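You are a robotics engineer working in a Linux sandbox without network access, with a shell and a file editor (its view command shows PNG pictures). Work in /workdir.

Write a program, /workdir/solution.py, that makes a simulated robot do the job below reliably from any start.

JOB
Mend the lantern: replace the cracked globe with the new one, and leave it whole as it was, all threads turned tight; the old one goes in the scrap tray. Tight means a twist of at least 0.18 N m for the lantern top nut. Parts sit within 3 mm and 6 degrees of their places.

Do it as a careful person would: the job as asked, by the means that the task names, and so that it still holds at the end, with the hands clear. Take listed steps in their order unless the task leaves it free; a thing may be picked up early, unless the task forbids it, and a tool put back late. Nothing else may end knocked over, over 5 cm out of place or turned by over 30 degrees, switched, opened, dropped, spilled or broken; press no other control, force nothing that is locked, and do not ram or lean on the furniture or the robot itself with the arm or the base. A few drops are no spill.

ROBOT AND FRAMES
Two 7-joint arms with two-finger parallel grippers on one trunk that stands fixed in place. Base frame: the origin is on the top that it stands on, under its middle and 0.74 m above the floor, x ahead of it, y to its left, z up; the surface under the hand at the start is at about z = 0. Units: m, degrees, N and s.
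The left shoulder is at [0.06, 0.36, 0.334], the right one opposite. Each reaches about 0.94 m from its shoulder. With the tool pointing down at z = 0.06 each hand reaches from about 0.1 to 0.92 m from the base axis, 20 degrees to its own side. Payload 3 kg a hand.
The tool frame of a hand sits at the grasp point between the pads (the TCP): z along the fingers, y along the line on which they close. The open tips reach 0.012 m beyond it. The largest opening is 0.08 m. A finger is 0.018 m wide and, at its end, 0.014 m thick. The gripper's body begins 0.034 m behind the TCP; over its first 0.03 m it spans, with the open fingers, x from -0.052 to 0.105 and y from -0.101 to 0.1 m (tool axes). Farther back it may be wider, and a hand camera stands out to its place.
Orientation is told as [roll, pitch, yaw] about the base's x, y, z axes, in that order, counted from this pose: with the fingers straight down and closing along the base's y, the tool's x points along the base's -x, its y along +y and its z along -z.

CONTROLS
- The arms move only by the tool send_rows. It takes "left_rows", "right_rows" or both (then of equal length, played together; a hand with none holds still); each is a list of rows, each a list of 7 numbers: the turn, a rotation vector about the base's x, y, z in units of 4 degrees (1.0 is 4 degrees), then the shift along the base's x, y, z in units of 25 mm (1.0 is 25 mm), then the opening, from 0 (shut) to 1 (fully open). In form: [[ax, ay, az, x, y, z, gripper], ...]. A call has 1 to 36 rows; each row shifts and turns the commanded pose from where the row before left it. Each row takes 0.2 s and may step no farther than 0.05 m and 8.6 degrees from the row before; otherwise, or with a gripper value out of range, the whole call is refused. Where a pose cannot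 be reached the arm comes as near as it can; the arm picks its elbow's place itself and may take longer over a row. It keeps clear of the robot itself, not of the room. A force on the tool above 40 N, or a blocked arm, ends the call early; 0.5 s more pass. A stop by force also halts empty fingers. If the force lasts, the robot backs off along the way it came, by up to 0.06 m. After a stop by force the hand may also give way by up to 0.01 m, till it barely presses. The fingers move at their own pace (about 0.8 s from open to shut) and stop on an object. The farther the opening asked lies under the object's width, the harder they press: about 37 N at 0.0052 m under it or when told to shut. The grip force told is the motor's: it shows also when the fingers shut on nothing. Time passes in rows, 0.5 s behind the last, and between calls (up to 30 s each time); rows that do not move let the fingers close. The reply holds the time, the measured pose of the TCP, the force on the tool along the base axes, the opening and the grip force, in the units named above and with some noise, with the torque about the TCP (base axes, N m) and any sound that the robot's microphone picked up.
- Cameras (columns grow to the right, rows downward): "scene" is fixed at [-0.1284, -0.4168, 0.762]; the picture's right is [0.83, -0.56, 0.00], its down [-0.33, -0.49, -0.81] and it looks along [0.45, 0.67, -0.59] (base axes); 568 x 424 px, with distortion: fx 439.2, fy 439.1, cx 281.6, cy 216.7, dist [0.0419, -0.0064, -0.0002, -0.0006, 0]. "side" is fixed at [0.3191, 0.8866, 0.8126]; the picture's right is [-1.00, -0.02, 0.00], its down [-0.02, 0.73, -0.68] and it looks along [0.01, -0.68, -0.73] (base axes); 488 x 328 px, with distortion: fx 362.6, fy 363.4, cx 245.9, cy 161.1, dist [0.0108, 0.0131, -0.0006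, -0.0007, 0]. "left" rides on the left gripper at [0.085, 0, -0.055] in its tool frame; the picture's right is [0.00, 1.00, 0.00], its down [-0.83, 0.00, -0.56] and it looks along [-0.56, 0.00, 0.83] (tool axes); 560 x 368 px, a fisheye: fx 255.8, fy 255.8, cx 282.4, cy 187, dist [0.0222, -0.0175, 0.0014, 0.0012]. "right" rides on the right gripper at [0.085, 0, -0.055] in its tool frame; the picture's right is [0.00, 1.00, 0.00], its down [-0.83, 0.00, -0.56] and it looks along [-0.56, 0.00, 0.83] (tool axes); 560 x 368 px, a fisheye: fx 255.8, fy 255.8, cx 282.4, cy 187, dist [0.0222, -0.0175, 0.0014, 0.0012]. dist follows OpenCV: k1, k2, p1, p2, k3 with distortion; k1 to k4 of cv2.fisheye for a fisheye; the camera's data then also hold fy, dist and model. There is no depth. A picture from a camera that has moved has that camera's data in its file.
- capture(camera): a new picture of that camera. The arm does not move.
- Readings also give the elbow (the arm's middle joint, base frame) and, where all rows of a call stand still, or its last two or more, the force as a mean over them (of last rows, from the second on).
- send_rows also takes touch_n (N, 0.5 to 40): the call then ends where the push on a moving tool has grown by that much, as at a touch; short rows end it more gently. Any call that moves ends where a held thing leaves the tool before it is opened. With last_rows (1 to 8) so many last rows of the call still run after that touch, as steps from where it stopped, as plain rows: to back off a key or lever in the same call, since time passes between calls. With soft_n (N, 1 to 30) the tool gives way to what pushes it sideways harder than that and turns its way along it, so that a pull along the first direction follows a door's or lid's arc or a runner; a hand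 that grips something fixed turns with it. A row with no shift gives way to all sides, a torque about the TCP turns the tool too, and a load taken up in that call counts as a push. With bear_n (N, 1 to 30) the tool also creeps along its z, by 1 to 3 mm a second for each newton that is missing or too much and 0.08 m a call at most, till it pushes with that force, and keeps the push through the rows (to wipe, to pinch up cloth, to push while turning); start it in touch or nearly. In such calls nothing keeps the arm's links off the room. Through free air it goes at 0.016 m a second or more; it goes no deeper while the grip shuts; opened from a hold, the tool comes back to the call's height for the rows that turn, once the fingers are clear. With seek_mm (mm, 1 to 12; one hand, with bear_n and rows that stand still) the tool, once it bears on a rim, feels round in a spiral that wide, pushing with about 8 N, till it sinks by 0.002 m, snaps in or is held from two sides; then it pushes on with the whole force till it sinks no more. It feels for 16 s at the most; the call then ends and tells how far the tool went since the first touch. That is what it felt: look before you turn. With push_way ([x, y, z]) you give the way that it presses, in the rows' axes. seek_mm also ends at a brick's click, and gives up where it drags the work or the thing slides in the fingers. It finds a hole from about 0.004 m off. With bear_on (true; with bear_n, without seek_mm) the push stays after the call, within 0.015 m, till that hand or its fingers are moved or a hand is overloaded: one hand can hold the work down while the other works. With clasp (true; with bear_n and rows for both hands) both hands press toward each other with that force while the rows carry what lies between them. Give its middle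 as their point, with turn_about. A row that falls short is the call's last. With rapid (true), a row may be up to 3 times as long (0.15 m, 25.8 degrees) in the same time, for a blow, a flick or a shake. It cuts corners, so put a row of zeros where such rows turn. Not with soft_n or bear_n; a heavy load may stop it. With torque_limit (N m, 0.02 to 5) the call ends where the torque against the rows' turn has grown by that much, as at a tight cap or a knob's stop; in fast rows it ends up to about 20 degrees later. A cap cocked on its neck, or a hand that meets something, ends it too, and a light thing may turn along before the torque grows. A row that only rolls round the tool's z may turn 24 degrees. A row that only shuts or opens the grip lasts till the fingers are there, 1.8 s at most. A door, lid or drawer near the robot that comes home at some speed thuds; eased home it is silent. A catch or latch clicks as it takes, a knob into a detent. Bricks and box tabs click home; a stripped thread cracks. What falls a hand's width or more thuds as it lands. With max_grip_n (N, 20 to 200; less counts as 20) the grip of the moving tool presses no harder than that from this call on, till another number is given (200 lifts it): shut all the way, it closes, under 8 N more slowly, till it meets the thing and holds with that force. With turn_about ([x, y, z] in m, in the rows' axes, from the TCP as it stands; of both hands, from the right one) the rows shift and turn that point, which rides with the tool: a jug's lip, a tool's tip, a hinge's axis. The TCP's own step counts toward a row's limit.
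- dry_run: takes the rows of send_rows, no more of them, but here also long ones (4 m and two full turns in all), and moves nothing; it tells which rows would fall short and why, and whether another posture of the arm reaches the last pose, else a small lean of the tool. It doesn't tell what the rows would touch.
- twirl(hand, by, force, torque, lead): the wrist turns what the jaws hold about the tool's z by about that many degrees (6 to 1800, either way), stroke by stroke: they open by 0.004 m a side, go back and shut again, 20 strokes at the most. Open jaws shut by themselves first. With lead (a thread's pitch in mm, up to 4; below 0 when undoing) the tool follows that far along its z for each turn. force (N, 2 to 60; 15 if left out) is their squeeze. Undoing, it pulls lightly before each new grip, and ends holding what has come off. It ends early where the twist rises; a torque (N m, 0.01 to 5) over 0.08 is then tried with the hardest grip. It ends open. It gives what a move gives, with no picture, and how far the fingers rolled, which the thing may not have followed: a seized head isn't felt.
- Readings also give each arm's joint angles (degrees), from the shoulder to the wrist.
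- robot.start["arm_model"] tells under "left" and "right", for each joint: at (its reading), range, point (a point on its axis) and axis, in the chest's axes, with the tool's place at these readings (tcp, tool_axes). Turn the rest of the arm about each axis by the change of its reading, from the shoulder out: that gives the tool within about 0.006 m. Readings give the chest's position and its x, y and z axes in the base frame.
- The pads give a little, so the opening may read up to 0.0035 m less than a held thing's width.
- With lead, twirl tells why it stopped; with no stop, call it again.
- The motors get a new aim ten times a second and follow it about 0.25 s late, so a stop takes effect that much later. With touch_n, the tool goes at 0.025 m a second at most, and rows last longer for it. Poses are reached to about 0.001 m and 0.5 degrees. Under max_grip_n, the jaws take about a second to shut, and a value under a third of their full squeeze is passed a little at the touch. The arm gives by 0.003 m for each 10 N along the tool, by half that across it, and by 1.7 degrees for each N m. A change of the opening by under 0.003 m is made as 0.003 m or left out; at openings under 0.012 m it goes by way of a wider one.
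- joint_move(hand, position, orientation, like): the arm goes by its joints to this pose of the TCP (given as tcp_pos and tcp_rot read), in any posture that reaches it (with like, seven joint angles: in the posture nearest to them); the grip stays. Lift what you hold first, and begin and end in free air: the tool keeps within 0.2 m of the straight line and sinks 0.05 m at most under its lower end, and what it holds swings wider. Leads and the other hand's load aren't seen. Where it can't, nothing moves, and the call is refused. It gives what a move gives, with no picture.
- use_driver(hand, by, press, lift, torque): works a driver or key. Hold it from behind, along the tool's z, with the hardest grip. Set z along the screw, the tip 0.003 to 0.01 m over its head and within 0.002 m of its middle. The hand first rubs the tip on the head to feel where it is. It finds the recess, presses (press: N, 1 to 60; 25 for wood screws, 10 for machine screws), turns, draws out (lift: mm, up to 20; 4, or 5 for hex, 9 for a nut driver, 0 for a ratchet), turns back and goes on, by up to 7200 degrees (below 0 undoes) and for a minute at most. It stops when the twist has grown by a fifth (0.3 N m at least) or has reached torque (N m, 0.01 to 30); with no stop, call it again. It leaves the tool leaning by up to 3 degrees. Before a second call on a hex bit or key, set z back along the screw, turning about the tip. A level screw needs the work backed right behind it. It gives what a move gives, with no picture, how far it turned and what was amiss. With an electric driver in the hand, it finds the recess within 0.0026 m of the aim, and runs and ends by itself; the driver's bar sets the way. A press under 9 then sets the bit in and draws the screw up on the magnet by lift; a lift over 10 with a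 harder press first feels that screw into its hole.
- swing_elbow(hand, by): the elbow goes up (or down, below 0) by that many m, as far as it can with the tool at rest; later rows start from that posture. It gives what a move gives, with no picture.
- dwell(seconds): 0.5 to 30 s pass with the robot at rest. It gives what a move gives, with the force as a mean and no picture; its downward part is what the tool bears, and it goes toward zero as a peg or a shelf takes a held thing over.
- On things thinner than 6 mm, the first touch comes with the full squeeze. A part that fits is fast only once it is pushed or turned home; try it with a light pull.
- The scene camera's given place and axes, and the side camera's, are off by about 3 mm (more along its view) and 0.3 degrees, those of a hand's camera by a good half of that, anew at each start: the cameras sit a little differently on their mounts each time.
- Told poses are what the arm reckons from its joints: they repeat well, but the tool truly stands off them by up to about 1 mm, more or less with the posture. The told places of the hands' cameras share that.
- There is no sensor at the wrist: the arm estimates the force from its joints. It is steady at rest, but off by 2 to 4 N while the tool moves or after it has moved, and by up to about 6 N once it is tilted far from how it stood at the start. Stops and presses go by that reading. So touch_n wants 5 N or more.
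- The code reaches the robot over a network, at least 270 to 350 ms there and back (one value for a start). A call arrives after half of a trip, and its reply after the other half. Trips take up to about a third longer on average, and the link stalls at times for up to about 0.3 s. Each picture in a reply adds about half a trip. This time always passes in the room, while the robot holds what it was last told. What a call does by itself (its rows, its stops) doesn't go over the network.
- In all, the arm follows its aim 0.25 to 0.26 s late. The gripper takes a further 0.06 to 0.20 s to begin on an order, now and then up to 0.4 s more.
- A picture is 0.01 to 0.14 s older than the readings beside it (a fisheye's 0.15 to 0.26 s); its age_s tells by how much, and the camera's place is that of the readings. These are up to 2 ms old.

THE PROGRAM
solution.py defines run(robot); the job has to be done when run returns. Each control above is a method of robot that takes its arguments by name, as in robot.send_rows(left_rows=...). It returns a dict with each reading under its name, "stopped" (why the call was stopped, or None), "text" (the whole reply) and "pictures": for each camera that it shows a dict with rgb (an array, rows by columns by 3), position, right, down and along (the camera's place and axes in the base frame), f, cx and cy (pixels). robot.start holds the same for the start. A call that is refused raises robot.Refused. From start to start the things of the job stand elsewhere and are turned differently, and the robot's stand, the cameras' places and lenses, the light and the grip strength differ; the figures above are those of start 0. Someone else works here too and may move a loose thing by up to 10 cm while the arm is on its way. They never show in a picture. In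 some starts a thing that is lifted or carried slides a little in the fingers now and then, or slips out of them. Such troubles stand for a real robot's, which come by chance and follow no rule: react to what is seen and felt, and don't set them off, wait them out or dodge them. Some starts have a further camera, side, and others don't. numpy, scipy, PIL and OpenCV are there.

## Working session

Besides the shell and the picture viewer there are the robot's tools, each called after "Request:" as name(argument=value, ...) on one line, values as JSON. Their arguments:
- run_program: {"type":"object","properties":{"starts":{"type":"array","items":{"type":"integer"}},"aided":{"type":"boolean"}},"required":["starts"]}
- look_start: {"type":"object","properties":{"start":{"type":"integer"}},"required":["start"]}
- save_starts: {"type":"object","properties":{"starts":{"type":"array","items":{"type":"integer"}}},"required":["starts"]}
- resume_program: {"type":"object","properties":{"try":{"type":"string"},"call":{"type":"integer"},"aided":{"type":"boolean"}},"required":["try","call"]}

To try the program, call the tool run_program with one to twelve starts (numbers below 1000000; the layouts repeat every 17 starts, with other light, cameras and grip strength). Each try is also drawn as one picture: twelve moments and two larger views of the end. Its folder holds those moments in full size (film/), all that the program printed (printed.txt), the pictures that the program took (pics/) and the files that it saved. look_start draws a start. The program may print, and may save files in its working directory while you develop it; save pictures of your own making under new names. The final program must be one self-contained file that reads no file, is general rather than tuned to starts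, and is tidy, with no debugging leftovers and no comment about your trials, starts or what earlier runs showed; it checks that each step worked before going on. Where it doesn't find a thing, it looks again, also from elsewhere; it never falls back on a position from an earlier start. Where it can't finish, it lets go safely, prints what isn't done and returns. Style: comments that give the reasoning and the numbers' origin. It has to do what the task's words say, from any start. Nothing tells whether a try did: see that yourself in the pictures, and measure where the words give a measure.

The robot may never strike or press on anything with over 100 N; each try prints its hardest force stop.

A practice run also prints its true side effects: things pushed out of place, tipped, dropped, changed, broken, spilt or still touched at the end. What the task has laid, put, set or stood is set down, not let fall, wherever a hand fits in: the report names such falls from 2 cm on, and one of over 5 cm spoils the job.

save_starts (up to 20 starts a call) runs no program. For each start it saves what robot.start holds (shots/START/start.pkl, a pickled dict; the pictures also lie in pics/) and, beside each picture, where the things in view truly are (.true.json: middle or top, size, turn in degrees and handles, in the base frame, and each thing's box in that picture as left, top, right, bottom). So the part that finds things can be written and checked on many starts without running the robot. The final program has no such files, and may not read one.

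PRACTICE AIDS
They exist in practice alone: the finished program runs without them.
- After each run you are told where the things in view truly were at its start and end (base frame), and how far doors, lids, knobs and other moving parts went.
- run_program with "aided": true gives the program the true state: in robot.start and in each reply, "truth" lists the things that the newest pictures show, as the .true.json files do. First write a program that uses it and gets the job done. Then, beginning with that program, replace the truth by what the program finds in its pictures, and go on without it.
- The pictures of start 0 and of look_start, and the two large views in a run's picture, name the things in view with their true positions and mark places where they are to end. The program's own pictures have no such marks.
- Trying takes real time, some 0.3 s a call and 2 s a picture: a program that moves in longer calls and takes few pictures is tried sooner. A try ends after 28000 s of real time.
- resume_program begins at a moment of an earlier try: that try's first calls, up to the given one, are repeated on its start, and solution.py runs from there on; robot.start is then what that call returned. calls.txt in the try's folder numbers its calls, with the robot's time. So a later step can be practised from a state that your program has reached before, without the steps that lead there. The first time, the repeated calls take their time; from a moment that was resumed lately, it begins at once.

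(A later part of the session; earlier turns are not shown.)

```bash
cd /workdir; cat src/d_arm.py src/e_bench.py
```

```text
class Unfinished(Exception):
    """A step did not work."""


class NoWay(Unfinished):
    """This arm cannot get there, or cannot see it; the other one may."""


class Hopeless(Exception):
    """Trying again would not help."""


def hand_spheres(opening):
    """The hand and flange as spheres (x, y, z, radius in the tool's frame): the task's
    figures, filled in from pictures of one hand taken with the other. All but the fingers'
    are some 5 mm too large, because spheres leave a box's corners bare."""
    half = opening / 2 / MM
    spheres = [(-40, 0, -50, 24), (-40, 0, -75, 24), (90, 0, -60, 30), (55, 0, -75, 20),   # cameras
               (0, 0, -120, 53), (0, 0, -160, 55), (0, 65, -150, 43), (0, 0, -210, 59), (0, 0, -255, 59)]
    spheres += [(0, y, -56, 27) for y in range(-80, 81, 20)] + [(0, y, -88, 39) for y in range(-78, 79, 26)]
    for side in (-1, 1):
        spheres += [(0, side * (half + 7), 3, 9), (0, side * (half + 17), -18, 12)]
    return np.array(spheres, float) * MM


class Arm:
    """One arm: its readings, its kinematics and its moves. A pose is (place, axes)."""

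    def __init__(self, robot, readings, side):
        self.robot, self.readings, self.side = robot, readings, side
        self.mount = Mount()
        self.asked = 0.08   # the opening last asked for
        self.aim = self.pose   # the commanded pose, which each row moves on from
        self.idle_torques = []   # what was read about the vertical with empty jaws
        model = readings["arm_model"][side]
        chest, axes = np.array(readings["chest position"]), np.array(readings["chest axes"]).T
        self.rest, self.limits = np.radians(model["at"]), np.radians(model["range"])
        self.pivots = chest + np.array(model["point"]) @ axes.T
        self.hinges = np.array([unit(axes @ axis) for axis in np.array(model["axis"])])
        self.rest_tcp = chest + axes @ model["tcp"]
        self.rest_axes = Rotation.from_matrix(axes @ np.array(model["tool_axes"]).T).as_matrix()
        self.shoulder = self.pivots[1]
        # The two arms' joints count in mirrored senses. "Twist" is the hand's heading against
        # the arm's own; the last joint allows some 165 degrees to either side of mid_twist.
        self.sense = np.sign(self.hinges[0, 2])
        self.mid_twist = -self.sense * np.degrees(self.limits[6].mean())
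        self.home = self.station(0, 0.45, 0.45)

    def reading(self, name):
        return np.array(self.readings[f"{self.side}_{name}"], float)

    @property
    def tcp(self):
        return self.reading("tcp_pos")

    @property
    def axes(self):
        return Rotation.from_euler("xyz", self.reading("tcp_rot"), degrees=True).as_matrix() @ FINGERS_DOWN

    @property
    def pose(self):
        return self.tcp, self.axes

    @property
    def opening(self):
        return float(self.reading("grip_width"))

    @property
    def joints(self):
        return np.radians(self.reading("joint angles"))

    @property
    def torque(self):
        """The torque on the hand about the vertical, less the reading's offset of up to 0.16 N m."""
        return self.reading("moment")[2] - np.median(self.idle_torques[-50:])

    def bearing(self, place):
        return heading_of(place - self.shoulder)

    def twist(self, place, axes):
        """A pose's twist; of its two values near the last joint's ends, the hand's own if it is there."""
        twist = heading_of(axes[:, 1]) - 90 - self.bearing(place)
        here = degrees_between(axes[:, 1], self.axes[:, 1]) < 3
        near = self.mid_twist + here * 0.5 * (-self.sense * np.degrees(self.joints[6]) - self.mid_twist)
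        return (twist - near + 180) % 360 - 180 + near

    def headings(self, place):
        """The headings that the last joint allows the hand at a place, 15 degrees apart."""
        return self.bearing(place) + self.mid_twist + np.arange(-135, 136, 15)

    def station(self, bearing, distance, height=0.38):
        """A pose high over the table with the camera looking down: so far from the shoulder, in
        a direction counted from straight ahead towards the other arm."""
        heading = self.sense * bearing
        return self.shoulder * [1, 1, 0] + distance * level(heading) + height * UP, tool_axes(heading, 27)

    def forward(self, joints):
        """The TCP, its axes, and each joint's point and axis at these joint angles."""
        axes, shift = np.eye(3), np.zeros(3)
        pivots, hinges = np.empty((7, 3)), np.empty((7, 3))
        for i in range(7):
            pivots[i], hinges[i] = axes @ self.pivots[i] + shift, axes @ self.hinges[i]
            axes = axes @ turn(self.hinges[i] * (joints[i] - self.rest[i]))
            shift = pivots[i] - axes @ self.pivots[i]
        return axes @ self.rest_tcp + shift, axes @ self.rest_axes, pivots, hinges

    def inverse(self, place, axes, joints=None):
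        """Joint angles for a pose, by damped steps from the given ones or from elbow up, and
        the least room left to a joint's end in degrees (-1 if the pose is not reached)."""
        if joints is None:
            joints = np.radians([self.sense * self.bearing(place), 15, 0, 110, 0, 55,
                                 -self.sense * self.twist(place, axes)])
        for _ in range(25):
            tcp, reached, pivots, hinges = self.forward(joints)
            miss = np.r_[place - tcp, 0.3 * turn_between(reached, axes)]
            if np.linalg.norm(miss) < MM:
                return joints, np.degrees(np.abs(self.limits - joints[:, None]).min())
            jacobian = np.vstack([np.cross(hinges, tcp - pivots).T, 0.3 * hinges.T])
            step = jacobian.T @ np.linalg.solve(jacobian @ jacobian.T + 2e-4 * np.eye(6), miss)
            joints = np.clip(joints + step * min(1, 0.4 / np.abs(step).max()), *self.limits.T)
        return joints, -1.0

    def link_spheres(self, joints, whole=False):
        """The wrist and forearm, or the whole arm, as spheres, by the links' width in pictures.
        The forearm bends out round the wrist, to 135 mm on the side of the other arm."""
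        _, _, pivots, hinges = self.forward(joints)
        shoulder, elbow, wrist = pivots[1], pivots[3], pivots[5]
        middles = list(np.linspace(wrist, elbow, 5))
        middles += [middles[i] + out * self.sense * hinges[5] for i, out in enumerate((0.065, 0.045))]
        if whole:
            middles += [*np.linspace(elbow, shoulder, 5), *np.linspace(shoulder, shoulder * [1, 1, 0.4], 5)]
        return np.column_stack([middles, np.full(len(middles), 0.08)])

    def call(self, control, **arguments):
        try:
            reply = getattr(self.robot, control)(**arguments)
        except self.robot.Refused as refusal:
            raise Unfinished(f"the robot refused {control}: {refusal}") from refusal
        self.readings.update({k: v for k, v in reply.items() if k.startswith(("left_", "right_"))})
        self.aim = self.pose
        if self.reading("grip_force") < 5:
            self.idle_torques.append(self.reading("moment")[2])
        return reply

    def look(self):
        picture = self.robot.capture(camera=self.side)["pictures"][self.side]
        return View(picture, self.mount, (self.tcp, self.axes, self.opening))

    def way(self, poses, step=0.035, swing=8.0):
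        """Poses in steps of at most `step` m and `swing` degrees along straight lines through
        the given ones. The hand turns about the vertical the way its last joint allows."""
        way = [poses[0]]
        for (a, from_axes), (b, to_axes) in zip(poses, poses[1:]):
            veer = (self.bearing(b) - self.bearing(a) + 180) % 360 - 180
            spin = np.radians(self.twist(b, to_axes) - self.twist(a, from_axes) + veer) * UP
            if degrees_between(from_axes[:, 0], to_axes[:, 0]) + degrees_between(from_axes[:, 1], to_axes[:, 1]) < 20:
                spin = 0 * UP
            tip = turn_between(from_axes, turn(-spin) @ to_axes)
            count = int(np.ceil(max(np.linalg.norm(b - a) / step, 1e-3,
                                    np.degrees(np.linalg.norm(spin) + np.linalg.norm(tip)) / swing)))
            way += [(a + share * (b - a), turn(share * spin) @ turn(share * tip) @ from_axes)
                    for share in np.arange(1, count + 1) / count]
        return way

    def rows(self, way):
        return [[float(x) for x in (*np.degrees(turn_between(r, s)) / 4, *(b - a) / 0.025, self.asked / 0.08)]
                for (a, r), (b, s) in zip(way, way[1:])]

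    def still(self, count):
        return [[0.0] * 6 + [self.asked / 0.08]] * count

    def send(self, rows, pressing=False, **options):
        """Play rows, 36 to a call; gives why they were stopped, or None."""
        for first in range(0, len(rows), 36):
            part, (place, axes) = rows[first:first + 36], self.aim
            reply = self.call("send_rows", **{f"{self.side}_rows": part}, **options)
            if reply["stopped"] or "out of reach" in reply["text"]:
                # The measured pose is now the commanded one.
                return (reply["stopped"] or "out of reach").split(";")[0].split(": ")[-1]
            for row in np.array(part):
                place, axes = place + 0.025 * row[3:6], turn(np.radians(4 * row[:3])) @ axes
            # The hand lands some 0.3 mm to any side of the commanded pose, anew with each move,
            # so a reading corrects the reckoning only in part; under a load, not at all.
            share = 0.0 if pressing else 0.2 if np.linalg.norm(self.tcp - place) < 3 * MM else 1.0
            self.aim = place + share * (self.tcp - place), turn(share * turn_between(axes, self.axes)) @ axes
        return None

    def can_follow(self, way):
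        """Whether the robot, which also keeps clear of itself, would get all along this way."""
        every = int(np.ceil(len(way) / 35))
        rows = self.rows(way[:-1:every] + way[-1:])
        return "fall short" not in self.robot.dry_run(**{f"{self.side}_rows": rows})["text"]

    def move(self, place=None, axes=None, step=0.035, swing=8.0, **options):
        goal = (self.aim[0] if place is None else place, self.aim[1] if axes is None else axes)
        return self.send(self.rows(self.way([self.aim, goal], step, swing)), **options)

    def grip(self, opening, force=None):
        self.asked = float(np.clip(opening, 0, 0.08))
        self.send(self.still(1), **({"max_grip_n": force} if force else {}))

    def holds(self, width):
        """Whether the jaws have closed on something this wide. The pads give, so a right grip
        reads up to 3.5 mm under the width."""
        return abs(self.opening - width + MM) < 3 * MM

    def bear(self, force, degrees=0.0, rise=0.0):
        """Press straight down with about this force while the hand turns (anticlockwise from
        above) and rises with a thread. Arm and pads are a spring of some 0.4 mm per N."""
        shift = self.tcp[2] + rise - 0.4 * MM * force - self.aim[0][2]
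        count = int(np.ceil(max(abs(degrees) / 8, abs(shift) / (3 * MM), 1)))
        return self.send([[0, 0, degrees / count / 4, 0, 0, shift / count / 0.025, self.asked / 0.08]] * count, True)

    def change_posture(self, joints):
        """Go to these joint angles through free air; gives whether the robot could."""
        place, axes, _, _ = self.forward(joints)
        angles = Rotation.from_matrix(axes @ FINGERS_DOWN).as_euler("xyz", degrees=True)
        try:
            return not self.call("joint_move", hand=self.side, position=place.tolist(), orientation=angles.tolist(),
                                 like=np.degrees(joints).tolist())["stopped"]
        except Unfinished:
            return False

    def go_home(self):
        return self.change_posture(self.inverse(*self.home)[0])

    def park(self):
        """Stretched up and back to its own side, an arm takes the least room from the other one."""
        postures = (np.radians([back, 20, 0, 30, 0, 130, 0]) for back in (-120, -90, -60))
        return self.tcp[2] > 0.35 and any(self.change_posture(joints) for joints in postures)

    def face_other(self, roll):
        """Point the hand level at the other arm's side, 70 mm short of the plane between them. At
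        this reach and height the joints are at ease, and the palm is 50 mm over the tallest thing."""
        outward = -90 * self.sense
        joints, _ = self.inverse(np.array([0.52, 0, 0.42]) + 0.07 * level(outward), tool_axes(outward, 90))
        joints[6] -= np.radians(roll)
        return self.change_posture(joints)

    def raise_elbow(self):
        """Moves draw the elbow sideways, little by little; the plans count on it being up."""
        _, _, pivots, _ = self.forward(self.joints)
        sideways = unit(np.cross(pivots[5] - self.shoulder, UP))
        if abs((pivots[3] - self.shoulder) @ sideways) > 0.05:
            self.call("swing_elbow", hand=self.side, by=0.2)
class Bench:
    """What stands where, and how the working arm gets about without touching it."""

    def __init__(self, robot):
        readings = dict(robot.start)
        self.robot = robot
        self.arm, self.other = Arm(robot, readings, "left"), Arm(robot, readings, "right")
        self.room = Room()
        self.things = {}      # name: Body, of everything that is not in the hand
        self.stack = []       # the names of the parts on the lantern, bottom to top
        self.askew = False    # the top one is not surely in its seat, and must come off again
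        self.missing = None   # the name of a thing that is not where it was
        self.held = None      # the name of the part in the hand
        self.in_hand = None   # its Body in the tool's frame
        self.held_width = 0.0
        self.chosen = []      # the poses that the present step has chosen
        self.shunned = []     # those of steps that went wrong
        self.awkward = []     # places on the table that have proved too cramped
        self.wrong_arm = False   # the working arm has found no way, and is to hand over

    @property
    def load(self):
        return self.in_hand.carried_to(*self.arm.pose)

    def bodies(self, *but):
        return [body for name, body in self.things.items() if name not in but]

    def clearance(self, poses, joints, opening, ignore=()):
        """The least gap that the hand, its load and the forearm keep to anything else."""
        hand = hand_spheres(opening)
        if self.held:
            hull = self.in_hand.hull()
            hand = np.vstack([hand, np.column_stack([hull, np.zeros(len(hull))])])
        spheres = np.vstack([np.column_stack([place + hand[:, :3] @ axes.T, hand[:, 3]]) for place, axes in poses]
                            + [self.arm.link_spheres(angles) for angles in joints])
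        middles, radii = spheres[:, :3], spheres[:, 3]
        others = self.other.link_spheres(self.other.joints, whole=True)
        gaps = [self.room.gap(middles),
                # The robot itself keeps its arms some 20 mm apart.
                (np.linalg.norm(middles[:, None] - others[:, :3], axis=-1) - others[:, 3] - 0.02).min(1),
                np.where(radii > 12.5 * MM, middles[:, 2], 1.0)]   # only the fingers may go down to the table
        gaps += [body.gap(middles) for body in self.bodies(*ignore)]
        return (np.min(gaps, 0) - radii).min()

    def rate(self, pose, rise, opening, ignore=()):
        """How well the hand can come straight down to a pose from `rise` above it, from 0 to 2:
        by the room left in the joints (full marks at 25 degrees) and round the hand (at 40 mm).
        Below 0 if it will not do."""
        poses = [(pose[0] + share * rise * UP, pose[1]) for share in (0, 0.4, 1)]
        joints, margin = [None], 25.0
        for place, axes in poses:
            angles, room = self.arm.inverse(place, axes, joints[-1])
            joints.append(angles)
            margin = min(margin, room)
            if margin < 4:
                return -1.0
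        gap = self.clearance(poses, joints[1:], opening, ignore)
        return margin / 25 + min(gap / 0.04, 1) if gap > 3 * MM else -1.0

    def gap_along(self, way):
        return self.clearance(way, [self.arm.inverse(*pose)[0] for pose in way[::3]], self.arm.opening)

    def climb(self, pose, height, lean):
        """A clear way from a pose up to a height, or None. It leans so much away from the other arm,
        whose shoulder overhangs its foot. Where that would graze something or overstretch the
        arm, it leans to another side instead, by preference towards the arm's own shoulder."""
        arm, (place, axes) = self.arm, pose
        away = (place - self.other.shoulder) * [1, 1, 0]
        sides = [lean * unit(away) * (np.linalg.norm(away) < 0.35)]
        sides += [far * level(arm.bearing(place) + veer) for far in (0.4, 1) for veer in (180, 120, -120, 60, -60, 0)]
        # Where there is little room to begin with, in the joints or round the hand, it only must not get less.
        margin, gap = min(arm.inverse(*pose)[1] - 1, 10), min(self.gap_along([pose]) - MM, 5 * MM)
        for side in sides:
            way = arm.way([pose, (place + (height - place[2]) * (UP + side), axes)])
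            if arm.inverse(*way[-1])[1] > margin and self.gap_along(way) > gap:
                return way
        return None

    def routes(self, place, axes):
        """Ways to a pose, each as (up, across, down): across at the lowest height that keeps 20 mm
        from everything. Later ones lean their ups and downs, or go by a handy midway point."""
        arm, start = self.arm, self.arm.aim[0]
        midway = arm.shoulder + 0.45 * unit((start + place - 2 * arm.shoulder) * [1, 1, 0])
        midway_axes = turn(np.radians(arm.bearing(midway) + arm.mid_twist + 90 - heading_of(axes[:, 1])) * UP) @ axes
        for lean, detour in [(0, False), (0.4, False), (0, True), (0.4, True), (1, False), (1, True)]:
            for height in np.arange(max(start[2], place[2]), 0.52, 0.025):
                up, down = self.climb(arm.aim, height, lean), self.climb((place, axes), height, lean)
                if not (up and down):
                    break
                across = arm.way([up[-1], *[(np.r_[midway[:2], height], midway_axes)] * detour, down[-1]])
                if self.gap_along(across) > 0.02:
                    yield up, across, down[::-1]
                    break

    def go(self, place, axes, onward=None):
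        """Go to a pose through free air, and make sure that the arm can go on from there to the
        place `onward`. Gives False, with the hand somewhere in free air, if it cannot.

        The elbow drifts on a long way, so the way is tried out and gone piece by piece."""
        arm = self.arm
        for up, across, down in self.routes(place, axes):
            pieces = [up] + [across[first:first + 19] for first in range(0, len(across) - 1, 18)] + [down]
            if not arm.can_follow(up + pieces[1][1:]):
                continue
            for piece in pieces:
                if piece is not up:
                    arm.raise_elbow()
                way = [arm.aim] + piece[1:]
                beyond = arm.way([way[-1], (onward, axes)])[1:] if piece is down and onward is not None else []
                moves = np.abs(np.array(arm.rows(way))[:, :6]).max() > 0.03
                if (moves or beyond) and piece is not up and not arm.can_follow(way + beyond):
                    return False
                if moves:
                    close = piece is down and self.clearance(way, [], arm.opening) < 0.02
                    self.check(arm.send(arm.rows(way), **({"touch_n": 12} if close else {})))
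            return True
        return False

    def keep_low(self, goal):
        """A load should not have farther to fall than it must. So it is carried and turned low, by way
        of a stop as near as may be beside the higher end of its way, and changes height only there."""
        (low, _), (high, axes) = sorted([self.arm.aim, goal], key=lambda pose: pose[0][2])
        way, rise = (low - high) * [1, 1, 0], high[2] - low[2]
        for distance in np.arange(0.12, np.linalg.norm(way) - 0.03, 0.02):
            stop = high + distance * unit(way) - rise * UP, axes
            if rise > 0.08 and self.gap_along([stop]) > 0.022 and self.rate(stop, rise, self.arm.opening) > 1:
                self.go(*stop)
                break

    def hover(self, poses, rise, opening, ignore=()):
        """Bring the hand to `rise` above the best of these poses, and give that pose. Less
        turning counts as a little better, and each mishap in a like pose as clearly worse."""
        arm = self.arm

        def drawbacks(place, axes):
            mishaps = sum(np.linalg.norm(place - a) < 0.03 and np.linalg.norm(turn_between(axes, r)) < 0.45
                          for a, r in self.shunned)
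            return abs(arm.twist(place, axes) - arm.twist(*arm.aim)) / 900 + 0.6 * mishaps

        worths = [self.rate(pose, rise, opening, ignore) for pose in poses]
        ranked = sorted((drawbacks(*poses[i]) - worth, i) for i, worth in enumerate(worths) if worth > 0)
        for _, i in ranked[:6]:
            place, axes = poses[i]
            self.chosen.append(poses[i])
            if self.held:
                self.keep_low((place + rise * UP, axes))
            if self.go(place + rise * UP, axes, onward=place):
                return place, axes
        raise NoWay(f"the {arm.side} hand finds no clear way to {np.round(poses[0][0], 2)}")

    def check(self, stopped, touch=False):
        """After a move: the load must still be held, and only an expected touch may have stopped it."""
        if self.held and ("left the tool" in (stopped or "") or self.arm.opening < self.held_width - 5 * MM):
            name, self.held = self.held, None
            self.things[name] = Body(PARTS[name].shape, self.load.middle * [1, 1, 0])
            self.missing = name
            raise Unfinished(f"the {name} slipped out of the fingers")
        if stopped and not (touch and "force" in stopped):
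            raise Unfinished(f"the hand was stopped: {stopped}")

    def move(self, place=None, axes=None, **options):
        self.check(self.arm.move(place, axes, **options))

    def rise(self, height, step=0.01):
        self.move(self.arm.aim[0] + height * UP, step=step)

    def free_spots(self, radius, near):
        """Bare places on the table for a thing of this radius, the handiest first."""
        spots = Plan(near, 0.5, 0.02).points(0.0).reshape(-1, 3)
        low, mid, high = (np.min([self.room.gap(points)] + [body.gap(points) for body in self.bodies()], 0)
                          for points in (spots + height * UP for height in (8 * MM, 0.12, 0.22)))
        reach, apart = (np.linalg.norm((spots - arm.shoulder)[:, :2], axis=1) for arm in (self.arm, self.other))
        # The open fingers want some 60 mm beside the thing, the palm and camera 160 mm round it, and a
        # slanted wrist 380 mm from the other arm; an arm is at ease 0.42 to 0.62 m from its shoulder.
        # Above all the wrist wants 110 mm from anything tall, even after someone has moved the thing by 100 mm.
        lacks = [0.06 + radius - low, 0.16 - mid, 0.38 - apart, abs(reach - 0.52) - 0.1, 2 * (0.21 - high)]
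        lacks += [abs(apart - 0.52) - 0.1] * self.wrong_arm
        lacks += [0.1 - np.linalg.norm((spots - place)[:, :2], axis=1) for place in self.awkward]
        cost = np.linalg.norm(spots - near, axis=1) + 4 * np.maximum(lacks, 0).sum(0)
        cost[low < radius + 0.025] = np.inf
        for _ in range(12):
            if np.isfinite(cost.min()):
                spot = spots[cost.argmin()]
                cost[np.linalg.norm(spots - spot, axis=1) < 0.05] = np.inf
                yield spot

    def untwist(self):
        """The shoulder may turn over as the elbow drifts, after which the elbow cannot be raised
        fully. High over the table the arm can go back to its usual posture."""
        if abs(self.arm.joints[2]) > np.pi / 2 and self.go(*self.arm.home):
            self.arm.change_posture(self.arm.inverse(*self.arm.pose)[0])

    def change_arms(self):
        """Put the working arm away and take the other."""
        self.go(*self.arm.station(-15, 0.42, 0.42))
        if not self.arm.park():
            raise NoWay(f"the {self.arm.side} arm cannot make way")
        self.arm, self.other = self.other, self.arm
        if self.arm.tcp[2] > 0.55 and not self.arm.go_home():
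            raise NoWay(f"the {self.arm.side} arm cannot come back")
```

```bash
cd /workdir; cat src/g_hands.py src/i_job.py
```

```text
# Where to try next when a part comes down on an edge, in mm forward and sideways from the hand:
# once more as it is, then on a grid as fine as a hole's lead-in (some 1.3 mm). One camera judges
# sideways twice as well as along its view, so the grid is longer that way.
PECKS = [(0, 0), (0, 0), (1.3, 0), (-1.3, 0), (0, 1.3), (0, -1.3), (2.6, 0), (-2.6, 0),
         (1.6, 1.5), (-1.6, -1.5), (1.6, -1.5), (-1.6, 1.5), (3.9, 0), (-3.9, 0), (0, 2.7), (0, -2.7)]
# Where a load may have slid to between the pads, in mm forward and up; they cover 24 mm of a globe.
SLIDES = [(0, -down) for down in range(0, 25, 3)] + [(4, 0), (-4, 0), (4, -4), (-4, -4)]


def lying_grips(globe):
    """A lying globe is taken near either end with the hand leaning over that end: a quarter turn then
    stands it up, and at 48 degrees the hand has as much room over the table before as after."""
    off = PARTS["new globe"].grip - globe.shape.height / 2
    return [(globe.middle + off * way, tool_axes(heading_of(way), 48)) for way in (globe.axis, -globe.axis)]


class Handler(Lookout):
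    """Taking parts up and setting them down."""

    def __init__(self, robot):
        super().__init__(robot)
        self.fumbled = False   # the load must be set down and taken anew
        self.misfit = None     # the name of a part that did not go into its seat

    @property
    def slant(self):
        """The hand's slant for setting its load down: upright, unless the hand would have to lean too
        far for that. A tube held by its ends lies at any slant."""
        x, y, z = self.in_hand.axis
        slant = 0.0 if y > 0.7 else np.degrees(np.arctan2(x, -z))
        return slant if abs(slant) < 54 else slant - 90 * np.sign(slant)

    @property
    def level_axes(self):
        """Forward, along the jaws' line of closing, and up."""
        across = self.arm.axes[:, 1]
        return np.column_stack([np.cross(across, UP), across, UP])

    def clear_of_rod(self, height):
        """How far something at this height on the lantern must rise to be well over the rod."""
        return max(ROD_TOP + 0.022 - height, 0.03)

    def part(self, name):
        """How a part is to be held, the way up that it now is."""
        return UPTURNED if self.things[name].shape is UPTURNED_RING else PARTS[name]

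    def grips(self, name, slants):
        """Poses for the hand round a standing part, from all sides. At any slant the fingertips'
        lowest corner (12 mm beyond the TCP, 9 mm beside it) is as high as in the proper grip."""
        def dip(slant):
            return (12 * np.cos(np.radians(slant)) + 9 * abs(np.sin(np.radians(slant)))) * MM

        body, height = self.things[name], self.part(name).grip - dip(PARTS[name].slant)
        place = body.at(height) + body.shape.radius_at(height) * np.sin(np.radians(body.lean)) * UP
        return [(place + dip(slant) * UP, tool_axes(heading, slant))
                for slant in slants for heading in self.arm.headings(place)]

    def proper_grips(self, name):
        """The grips from which a part can go on to its place. A propped part is taken along its axis."""
        body, grip = self.things[name], self.part(name).grip
        if body.propped:
            return [(body.at(grip), tool_axes(heading_of(side * body.axis), side * body.lean)) for side in (1, -1)]
        return lying_grips(body) if body.lying else self.grips(name, [PARTS[name].slant])

    def other_grips(self, name):
        """Grips that need less room. A lying globe is then taken by the rims of its two ends, or
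        across with the hand more upright."""
        body = self.things[name]
        if not body.lying:
            return self.grips(name, {-25, -12, 0, 15, 30, 45} - {PARTS[name].slant})
        along = heading_of(body.axis)
        by_ends = [tool_axes(along + side, slant) for side in (-90, 90) for slant in range(-15, 46, 10)]
        across = [tool_axes(along + side, slant) for side in (0, 180) for slant in (-20, 0, 15, 30)]
        return ([(body.middle - 26 * MM * axes[:, 2], axes) for axes in by_ends]
                + [(body.middle + off * body.axis + 4 * MM * UP, axes) for axes in across for off in (-0.02, 0.02)])

    def width_across(self, name, axes):
        """A part's width between jaws with these axes."""
        body = self.things[name]
        return body.shape.height if abs(body.axis @ axes[:, 1]) > 0.7 else self.part(name).width

    def look_over(self, name, grips):
        """Open over a part and see where exactly it is; gives the TCP's place for the grip."""
        arm, on_lantern = self.arm, name in self.stack
        arm.asked = min(self.part(name).width + 0.026, 0.08)
        rise = max(0.05, on_lantern * self.clear_of_rod(grips[0][0][2] - 0.012))
        place, axes = self.hover(grips, rise, arm.asked, ["base", *self.stack] if on_lantern else [name])
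        expected, view = self.things[name], self.look()
        if on_lantern:
            self.sight_on_lantern(name, view)
        else:
            self.sight(name, view)
        body, spin = self.things[name], np.eye(3)
        if body.lying:
            spin = turn(np.radians(heading_of(body.axis) - heading_of(expected.axis)) * UP)
            self.move(axes=spin @ axes)
        return body.middle + spin @ (place - expected.middle)

    def sight_on_lantern(self, name, view):
        """Fit the lantern and its top part; gives how high that stands over its seat. The new
        globe's rim does not show against the pale gallery, but the gallery holds it within 3 mm."""
        self.sight_lantern(view)
        if name != "new globe":
            self.sight(name, view, RESTING if name == "old globe" else ON_ROD)
        return self.things[name].foot[2] - self.seat_of(name)[2]

    def close_on(self, name, place, force=None):
        """Come straight down round a part and close. Heights may come out 3 mm too low, so near the end
        the fingertips may meet what lies under it; on top of the part they would stop 6 mm early or more."""
        arm = self.arm
        self.move(np.r_[place[:2], arm.aim[0][2]])
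        stopped = arm.move(place, step=5 * MM, touch_n=8)
        self.check(stopped, touch=arm.tcp[2] < place[2] + 4 * MM)
        if stopped:
            self.rise(MM)
        arm.grip(0, force or PARTS[name].force)
        if not arm.holds(self.width_across(name, arm.axes)):
            raise Unfinished(f"the fingers missed the {name}")

    def take_up(self, name):
        """Note how the gripped part sits in the hand, and lift it clear."""
        arm, on_lantern = self.arm, name in self.stack
        body = self.things.pop(name).seen_from(*arm.pose)
        self.stack = [part for part in self.stack if part != name]
        self.askew, self.fumbled = self.askew and not on_lantern, False
        # The jaws have centred it and squared it to their line of closing. A tube's top is the end at the palm.
        by_ends = abs(body.axis[1]) > 0.7
        axis = np.eye(3)[1] if by_ends else -np.sign(body.axis[2]) * unit(body.axis * [1, 0, 1])
        self.in_hand = Body(body.shape, body.middle * [1, 0, 1] - body.shape.height / 2 * axis, axis)
        self.held, self.held_width = name, arm.opening
        self.sight_load(self.look(), [2 * MM, MM, MM], SLIDES[:1])
        self.rise(self.clear_of_rod(self.load.foot[2]) if on_lantern else 0.03, step=6 * MM)

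    def sight_load(self, view, slack=(3 * MM, MM, 3 * MM), slides=SLIDES):
        """Fit the load anew; it may have slid to any side between the pads."""
        axes = self.level_axes
        found = best_fit([view], [self.load], [*slack, 0, 0, 0], [axes @ [x, 0, z] * MM for x, z in slides],
                         frame=axes, others=self.bodies(), reaches=(8, 4, 2.5, 2))
        if found.sure():
            self.in_hand = found.body.seen_from(*self.arm.pose)

    def landing(self, foot, axes):
        """Where the TCP is when the load rests on a place."""
        return foot - self.in_hand.carried_to(0 * UP, axes).sole

    def landings(self, foot):
        """Poses for the hand, from all sides, with the load resting on a place."""
        turned = [tool_axes(heading, self.slant) for heading in self.arm.headings(foot)]
        return [(self.landing(foot, axes), axes) for axes in turned]

    def leaves_handy(self, landing):
        """Whether the load can be taken properly after this landing; a lying globe's heading decides that."""
        body = self.in_hand.carried_to(*landing)
        return not body.lying or self.wrong_arm or any(self.rate(grip, 0.05, 0.08) > 1 for grip in lying_grips(body))

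    def bring(self, landings, rise, ignore=()):
        """Hold the load `rise` over the best of these landings, and look at it and its place."""
        self.hover(landings, rise, self.arm.opening, ignore)
        view = self.look()
        self.sight_load(view)
        return view

    def lower(self, foot):
        """Bring the load over a place and down until it touches; gives how high over the place that was."""
        arm = self.arm
        place = self.landing(foot, arm.aim[1])
        self.move(np.r_[place[:2], arm.aim[0][2]])
        self.check(arm.move(place - 5 * MM * UP, step=2 * MM, touch_n=6), touch=True)
        return self.load.sole[2] - foot[2]

    def let_go(self, height, rise=0.05):
        """Open, leaving the load on a support of this height, and rise from it."""
        name, body = self.held, self.load
        self.arm.grip(self.held_width + 0.025)
        self.held = None
        placed = resting(name, np.r_[body.sole[:2], height], heading_of(body.axis) if body.lying else None)
        self.things[name] = Body(body.shape, placed.foot) if body.shape is UPTURNED_RING else placed
        self.rise(rise)

    def set_down(self, foot):
        """Stand the load on the level place under it. A touch that comes too early is tried again,
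        since the force's reading wavers. If it comes twice at the same height, the load has slid
        down between the pads; if that is more than they cover, something is in the way."""
        name, before = self.held, np.inf
        for _ in range(4):
            height = self.lower(foot)
            if height < 8 * MM or before - MM < height < 25 * MM:
                break
            before = height
        else:
            self.awkward.append(foot)
            raise Unfinished(f"the {name} met something on its way down")
        self.let_go(foot[2], 0.05 if self.slant > -20 else 0.12)   # a low camera has to get over the rim to see it
        self.sight(name, self.look())

    def put_aside(self):
        for spot in self.free_spots(self.in_hand.shape.radius, self.lantern):
            landings = list(filter(self.leaves_handy, self.landings(spot)))
            if not landings:
                continue
            try:
                self.bring(landings, 0.03)
            except NoWay:
                continue
            return self.set_down(spot)
        raise NoWay(f"there is no room for the {self.held}")

    def turn_over(self):
        """Over the table a hand cannot lean far enough to turn the ring over, so the ring changes
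        hands. They meet face to face, a quarter turn apart so that the fingers pass each other.
        The taker then only sets it down: the job stays with the arm that has it in reach."""
        giver, taker, ring = self.arm, self.other, PARTS["ring"]
        if not (self.go(*giver.home) and taker.go_home()):
            raise NoWay("the hands cannot come together")
        try:
            self.fumbled = True   # if this fails, it is tried next with a fresh grip
            if not (giver.face_other(0) and taker.face_other(90)):
                raise Unfinished("the hands cannot face each other")
            self.sight_load(giver.look())
            place, taker.asked = self.load.at(RING.height - ring.grip), ring.width + 0.026
            self.check(taker.move(place - 0.04 * taker.axes[:, 2]) or taker.move(place, step=5 * MM, touch_n=10))
            taker.grip(0, ring.force)
            if not taker.holds(ring.width):
                raise Unfinished("the other hand missed the ring")
            self.arm, self.other, self.wrong_arm = taker, giver, True
            self.in_hand, self.held_width = Body(RING, ring.grip * UP, -UP), taker.opening
        finally:
            idle = self.other
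            idle.grip(0.08)
            idle.move(idle.tcp - 0.08 * idle.axes[:, 2])
            if not (idle.go_home() and self.arm.go_home() and idle.park()):
                raise Hopeless("the arms cannot get away from each other")
        self.check(None)

    def scrap(self):
        """Stand the old globe in the middle of the tray, if the tray's floor still shows all round it."""
        middle = self.things["tray"].foot + TRAY_FLOOR * UP
        view = self.bring(self.landings(middle), 0.05, ["tray"])
        floor = middle + 0.04 * np.array([level(heading) for heading in range(0, 360, 10)])
        floor = floor[view.visible(floor, [Body(SOLID_GLOBE, self.load.foot, self.load.axis)])]
        if len(floor) and sample(colours(view)["yellow"], view.project(floor)).mean() < 0.7:
            self.lose("tray")
        self.set_down(middle)

    def seat(self):
        """Put the load on the lantern. It is let go only where it has sunk to its seat's height:
        on an edge it would stand at least 4 mm higher."""
        name = self.held
        loose = THREAD_LENGTH * (name == "nut")
        rise = self.clear_of_rod(self.seat_of(name)[2] + loose)
        self.sight_lantern(self.bring(self.landings(self.seat_of(name) + loose * UP), rise, ["base", *self.stack]))
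        foot = self.seat_of(name) + loose * UP
        for peck in PECKS:
            if abs(self.lower(foot + self.level_axes[:, :2] @ peck * MM)) < 2.2 * MM:
                break
            self.rise(4 * MM)
            self.sight_load(self.look())
        else:
            # If a fresh grip has not helped either, the fault lies with the part underneath.
            self.askew = self.misfit == name and bool(self.stack)
            self.misfit, self.fumbled = name, True
            raise Unfinished(f"the {name} does not go into its seat")
        self.stack.append(name)
        self.misfit, self.askew = None, True
        self.let_go(foot[2], max(0.05, self.clear_of_rod(self.arm.tcp[2] - 0.012)))
        self.things[name] = self.seated(name).shifted(loose * UP)
        if abs(self.sight_on_lantern(name, self.look()) - loose) > 3 * MM:
            raise Unfinished(f"the {name} sits askew")
        self.things[name], self.askew = self.seated(name).shifted(loose * UP), False
class Job(NutRunner):
    """The job as a list of what must be true, of which the first that is not gets seen to.
    So after a slip, or when a thing was moved, the work goes on from how things then stand."""

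    def __init__(self, robot):
        super().__init__(robot)
        self.inspected = False
        self.trouble = None      # what went wrong in the last step
        self.troubles = []       # all that went wrong so far, in words
        self.changes = 0

    @property
    def scrapped(self):
        return "old globe" in self.things and self.in_tray(self.things["old globe"].middle)

    @property
    def sound(self):
        """Whether all that is on the lantern may stay there."""
        return self.stack == MENDED[:len(self.stack)] and not self.askew

    def next_step(self):
        if self.trouble:
            return self.back_off
        if not self.overview:
            return self.survey
        if self.wrong_arm:
            return self.put_aside if self.held else self.change_arms
        if not self.arm.mount.known and self.missing != "base":
            return self.calibrate
        if self.missing:
            return self.search
        if "new globe" not in (*self.things, self.held):
            return self.find_new_globe
        if self.held == "old globe":
            return self.scrap if self.slant > -20 else self.put_aside   # any lower, the camera would meet the rim
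        if self.held:
            due = self.sound and self.scrapped and self.held == MENDED[len(self.stack)]
            well_held = abs(self.slant - PARTS[self.held].slant) < 8 and not self.fumbled
            if well_held and self.in_hand.shape is UPTURNED_RING:
                return self.turn_over
            return self.seat if due and well_held else self.put_aside
        if self.stack[-1:] == ["nut"] and not self.sound:
            return self.take_nut_off
        if not (self.sound and self.scrapped and self.stack == MENDED):
            return self.pick
        if not self.tight:
            return self.tighten
        return None if self.inspected else self.inspect

    def find_new_globe(self):
        """Its faint outline takes a calibrated camera; nothing is undone before it is found."""
        self.find("new globe", self.overview)

    def change_arms(self):
        self.changes += 1
        if self.changes > 6:
            raise Hopeless("neither arm finds a way")
        super().change_arms()
        self.wrong_arm = False

    def reach_for(self, name):
        """Open over a part, and give the place for the grip. Space that no picture has covered counts
        as solid, so a look round may make room. If there is still none for the proper grip, any
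        other will do to bring the part into the open."""
        try:
            return self.look_over(name, self.proper_grips(name))
        except NoWay:
            list(self.look_round(self.things[name].middle))
        try:
            return self.look_over(name, self.proper_grips(name))
        except NoWay:
            if name in self.stack:
                raise
            self.awkward.append(self.things[name].middle)
        return self.look_over(name, self.other_grips(name))

    def pick(self):
        """Take the next part: off the lantern, for the tray, or for the lantern; but first any that
        has fallen onto something else."""
        name = self.stack[-1] if not self.sound else MENDED[len(self.stack)] if self.scrapped else "old globe"
        name = next((other for other, body in self.things.items() if body.propped), name)
        self.untwist()
        self.close_on(name, self.reach_for(name))
        self.take_up(name)

    def back_off(self):
        """After a mishap: let go of anything that is not the load, and get clear of the rod."""
        arm, trouble, self.trouble = self.arm, self.trouble, None
        self.wrong_arm = self.wrong_arm or isinstance(trouble, NoWay)
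        if arm.tcp[2] < 0.3:
            if not self.held:
                arm.bear(0)
                arm.grip(arm.opening + 0.016)
            lowest = min(arm.tcp[2] - 0.012, self.load.sole[2] if self.held else 1.0)
            self.rise(self.clear_of_rod(lowest) if np.linalg.norm((arm.tcp - self.lantern)[:2]) < 0.06 else 0.03)

    def inspect(self):
        """A last look at the old globe in the tray, and at the lantern from clear above."""
        self.look_over("old globe", self.grips("old globe", [0, 25, 45]))
        over = self.lantern + (ROD_TOP + 0.1) * UP
        self.hover([(over, tool_axes(heading)) for heading in self.arm.headings(over)], 0, self.arm.opening)
        self.sight_lantern(self.look())
        self.inspected = True

    def work(self):
        """The job is some 20 steps long, and a mishap adds up to 6."""
        for _ in range(90):
            step = self.next_step()
            if step is None:
                return
            self.chosen = []
            try:
                step()
            except Unfinished as trouble:
                if self.troubles.count(str(trouble)) == 6:
                    raise Hopeless(f"again and again {trouble}") from trouble
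                print(f"Trying again: {trouble}.")
                self.troubles.append(str(trouble))
                self.trouble = trouble
                self.shunned += self.chosen
        raise Hopeless("too much went wrong")

    def give_up(self, reason):
        """Set any load down, on a free place or else straight below, and say what is left to do."""
        for step in (self.back_off, self.put_aside, self.set_down_here):
            try:
                if self.held or step == self.back_off:
                    step()
            except Unfinished as trouble:
                print(f"While stopping: {trouble}.")
        left = [f"the {name} is not on the lantern" for name in MENDED if name not in self.stack]
        left += ["the old globe is not in the tray"] * (not self.scrapped) + ["the nut is not tight"] * (not self.tight)
        print(f"Not done, as {reason}: {'; '.join(left) or 'the last check is missing'}.")

    def set_down_here(self):
        self.lower(self.load.sole * [1, 1, 0])
        self.let_go(self.load.sole[2], 0.1)


def run(robot):
    job = Job(robot)
    try:
        job.work()
        print("Done: the lantern is whole with the new globe, and the old globe is in the tray.")
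    except Hopeless as reason:
        job.give_up(reason)
```

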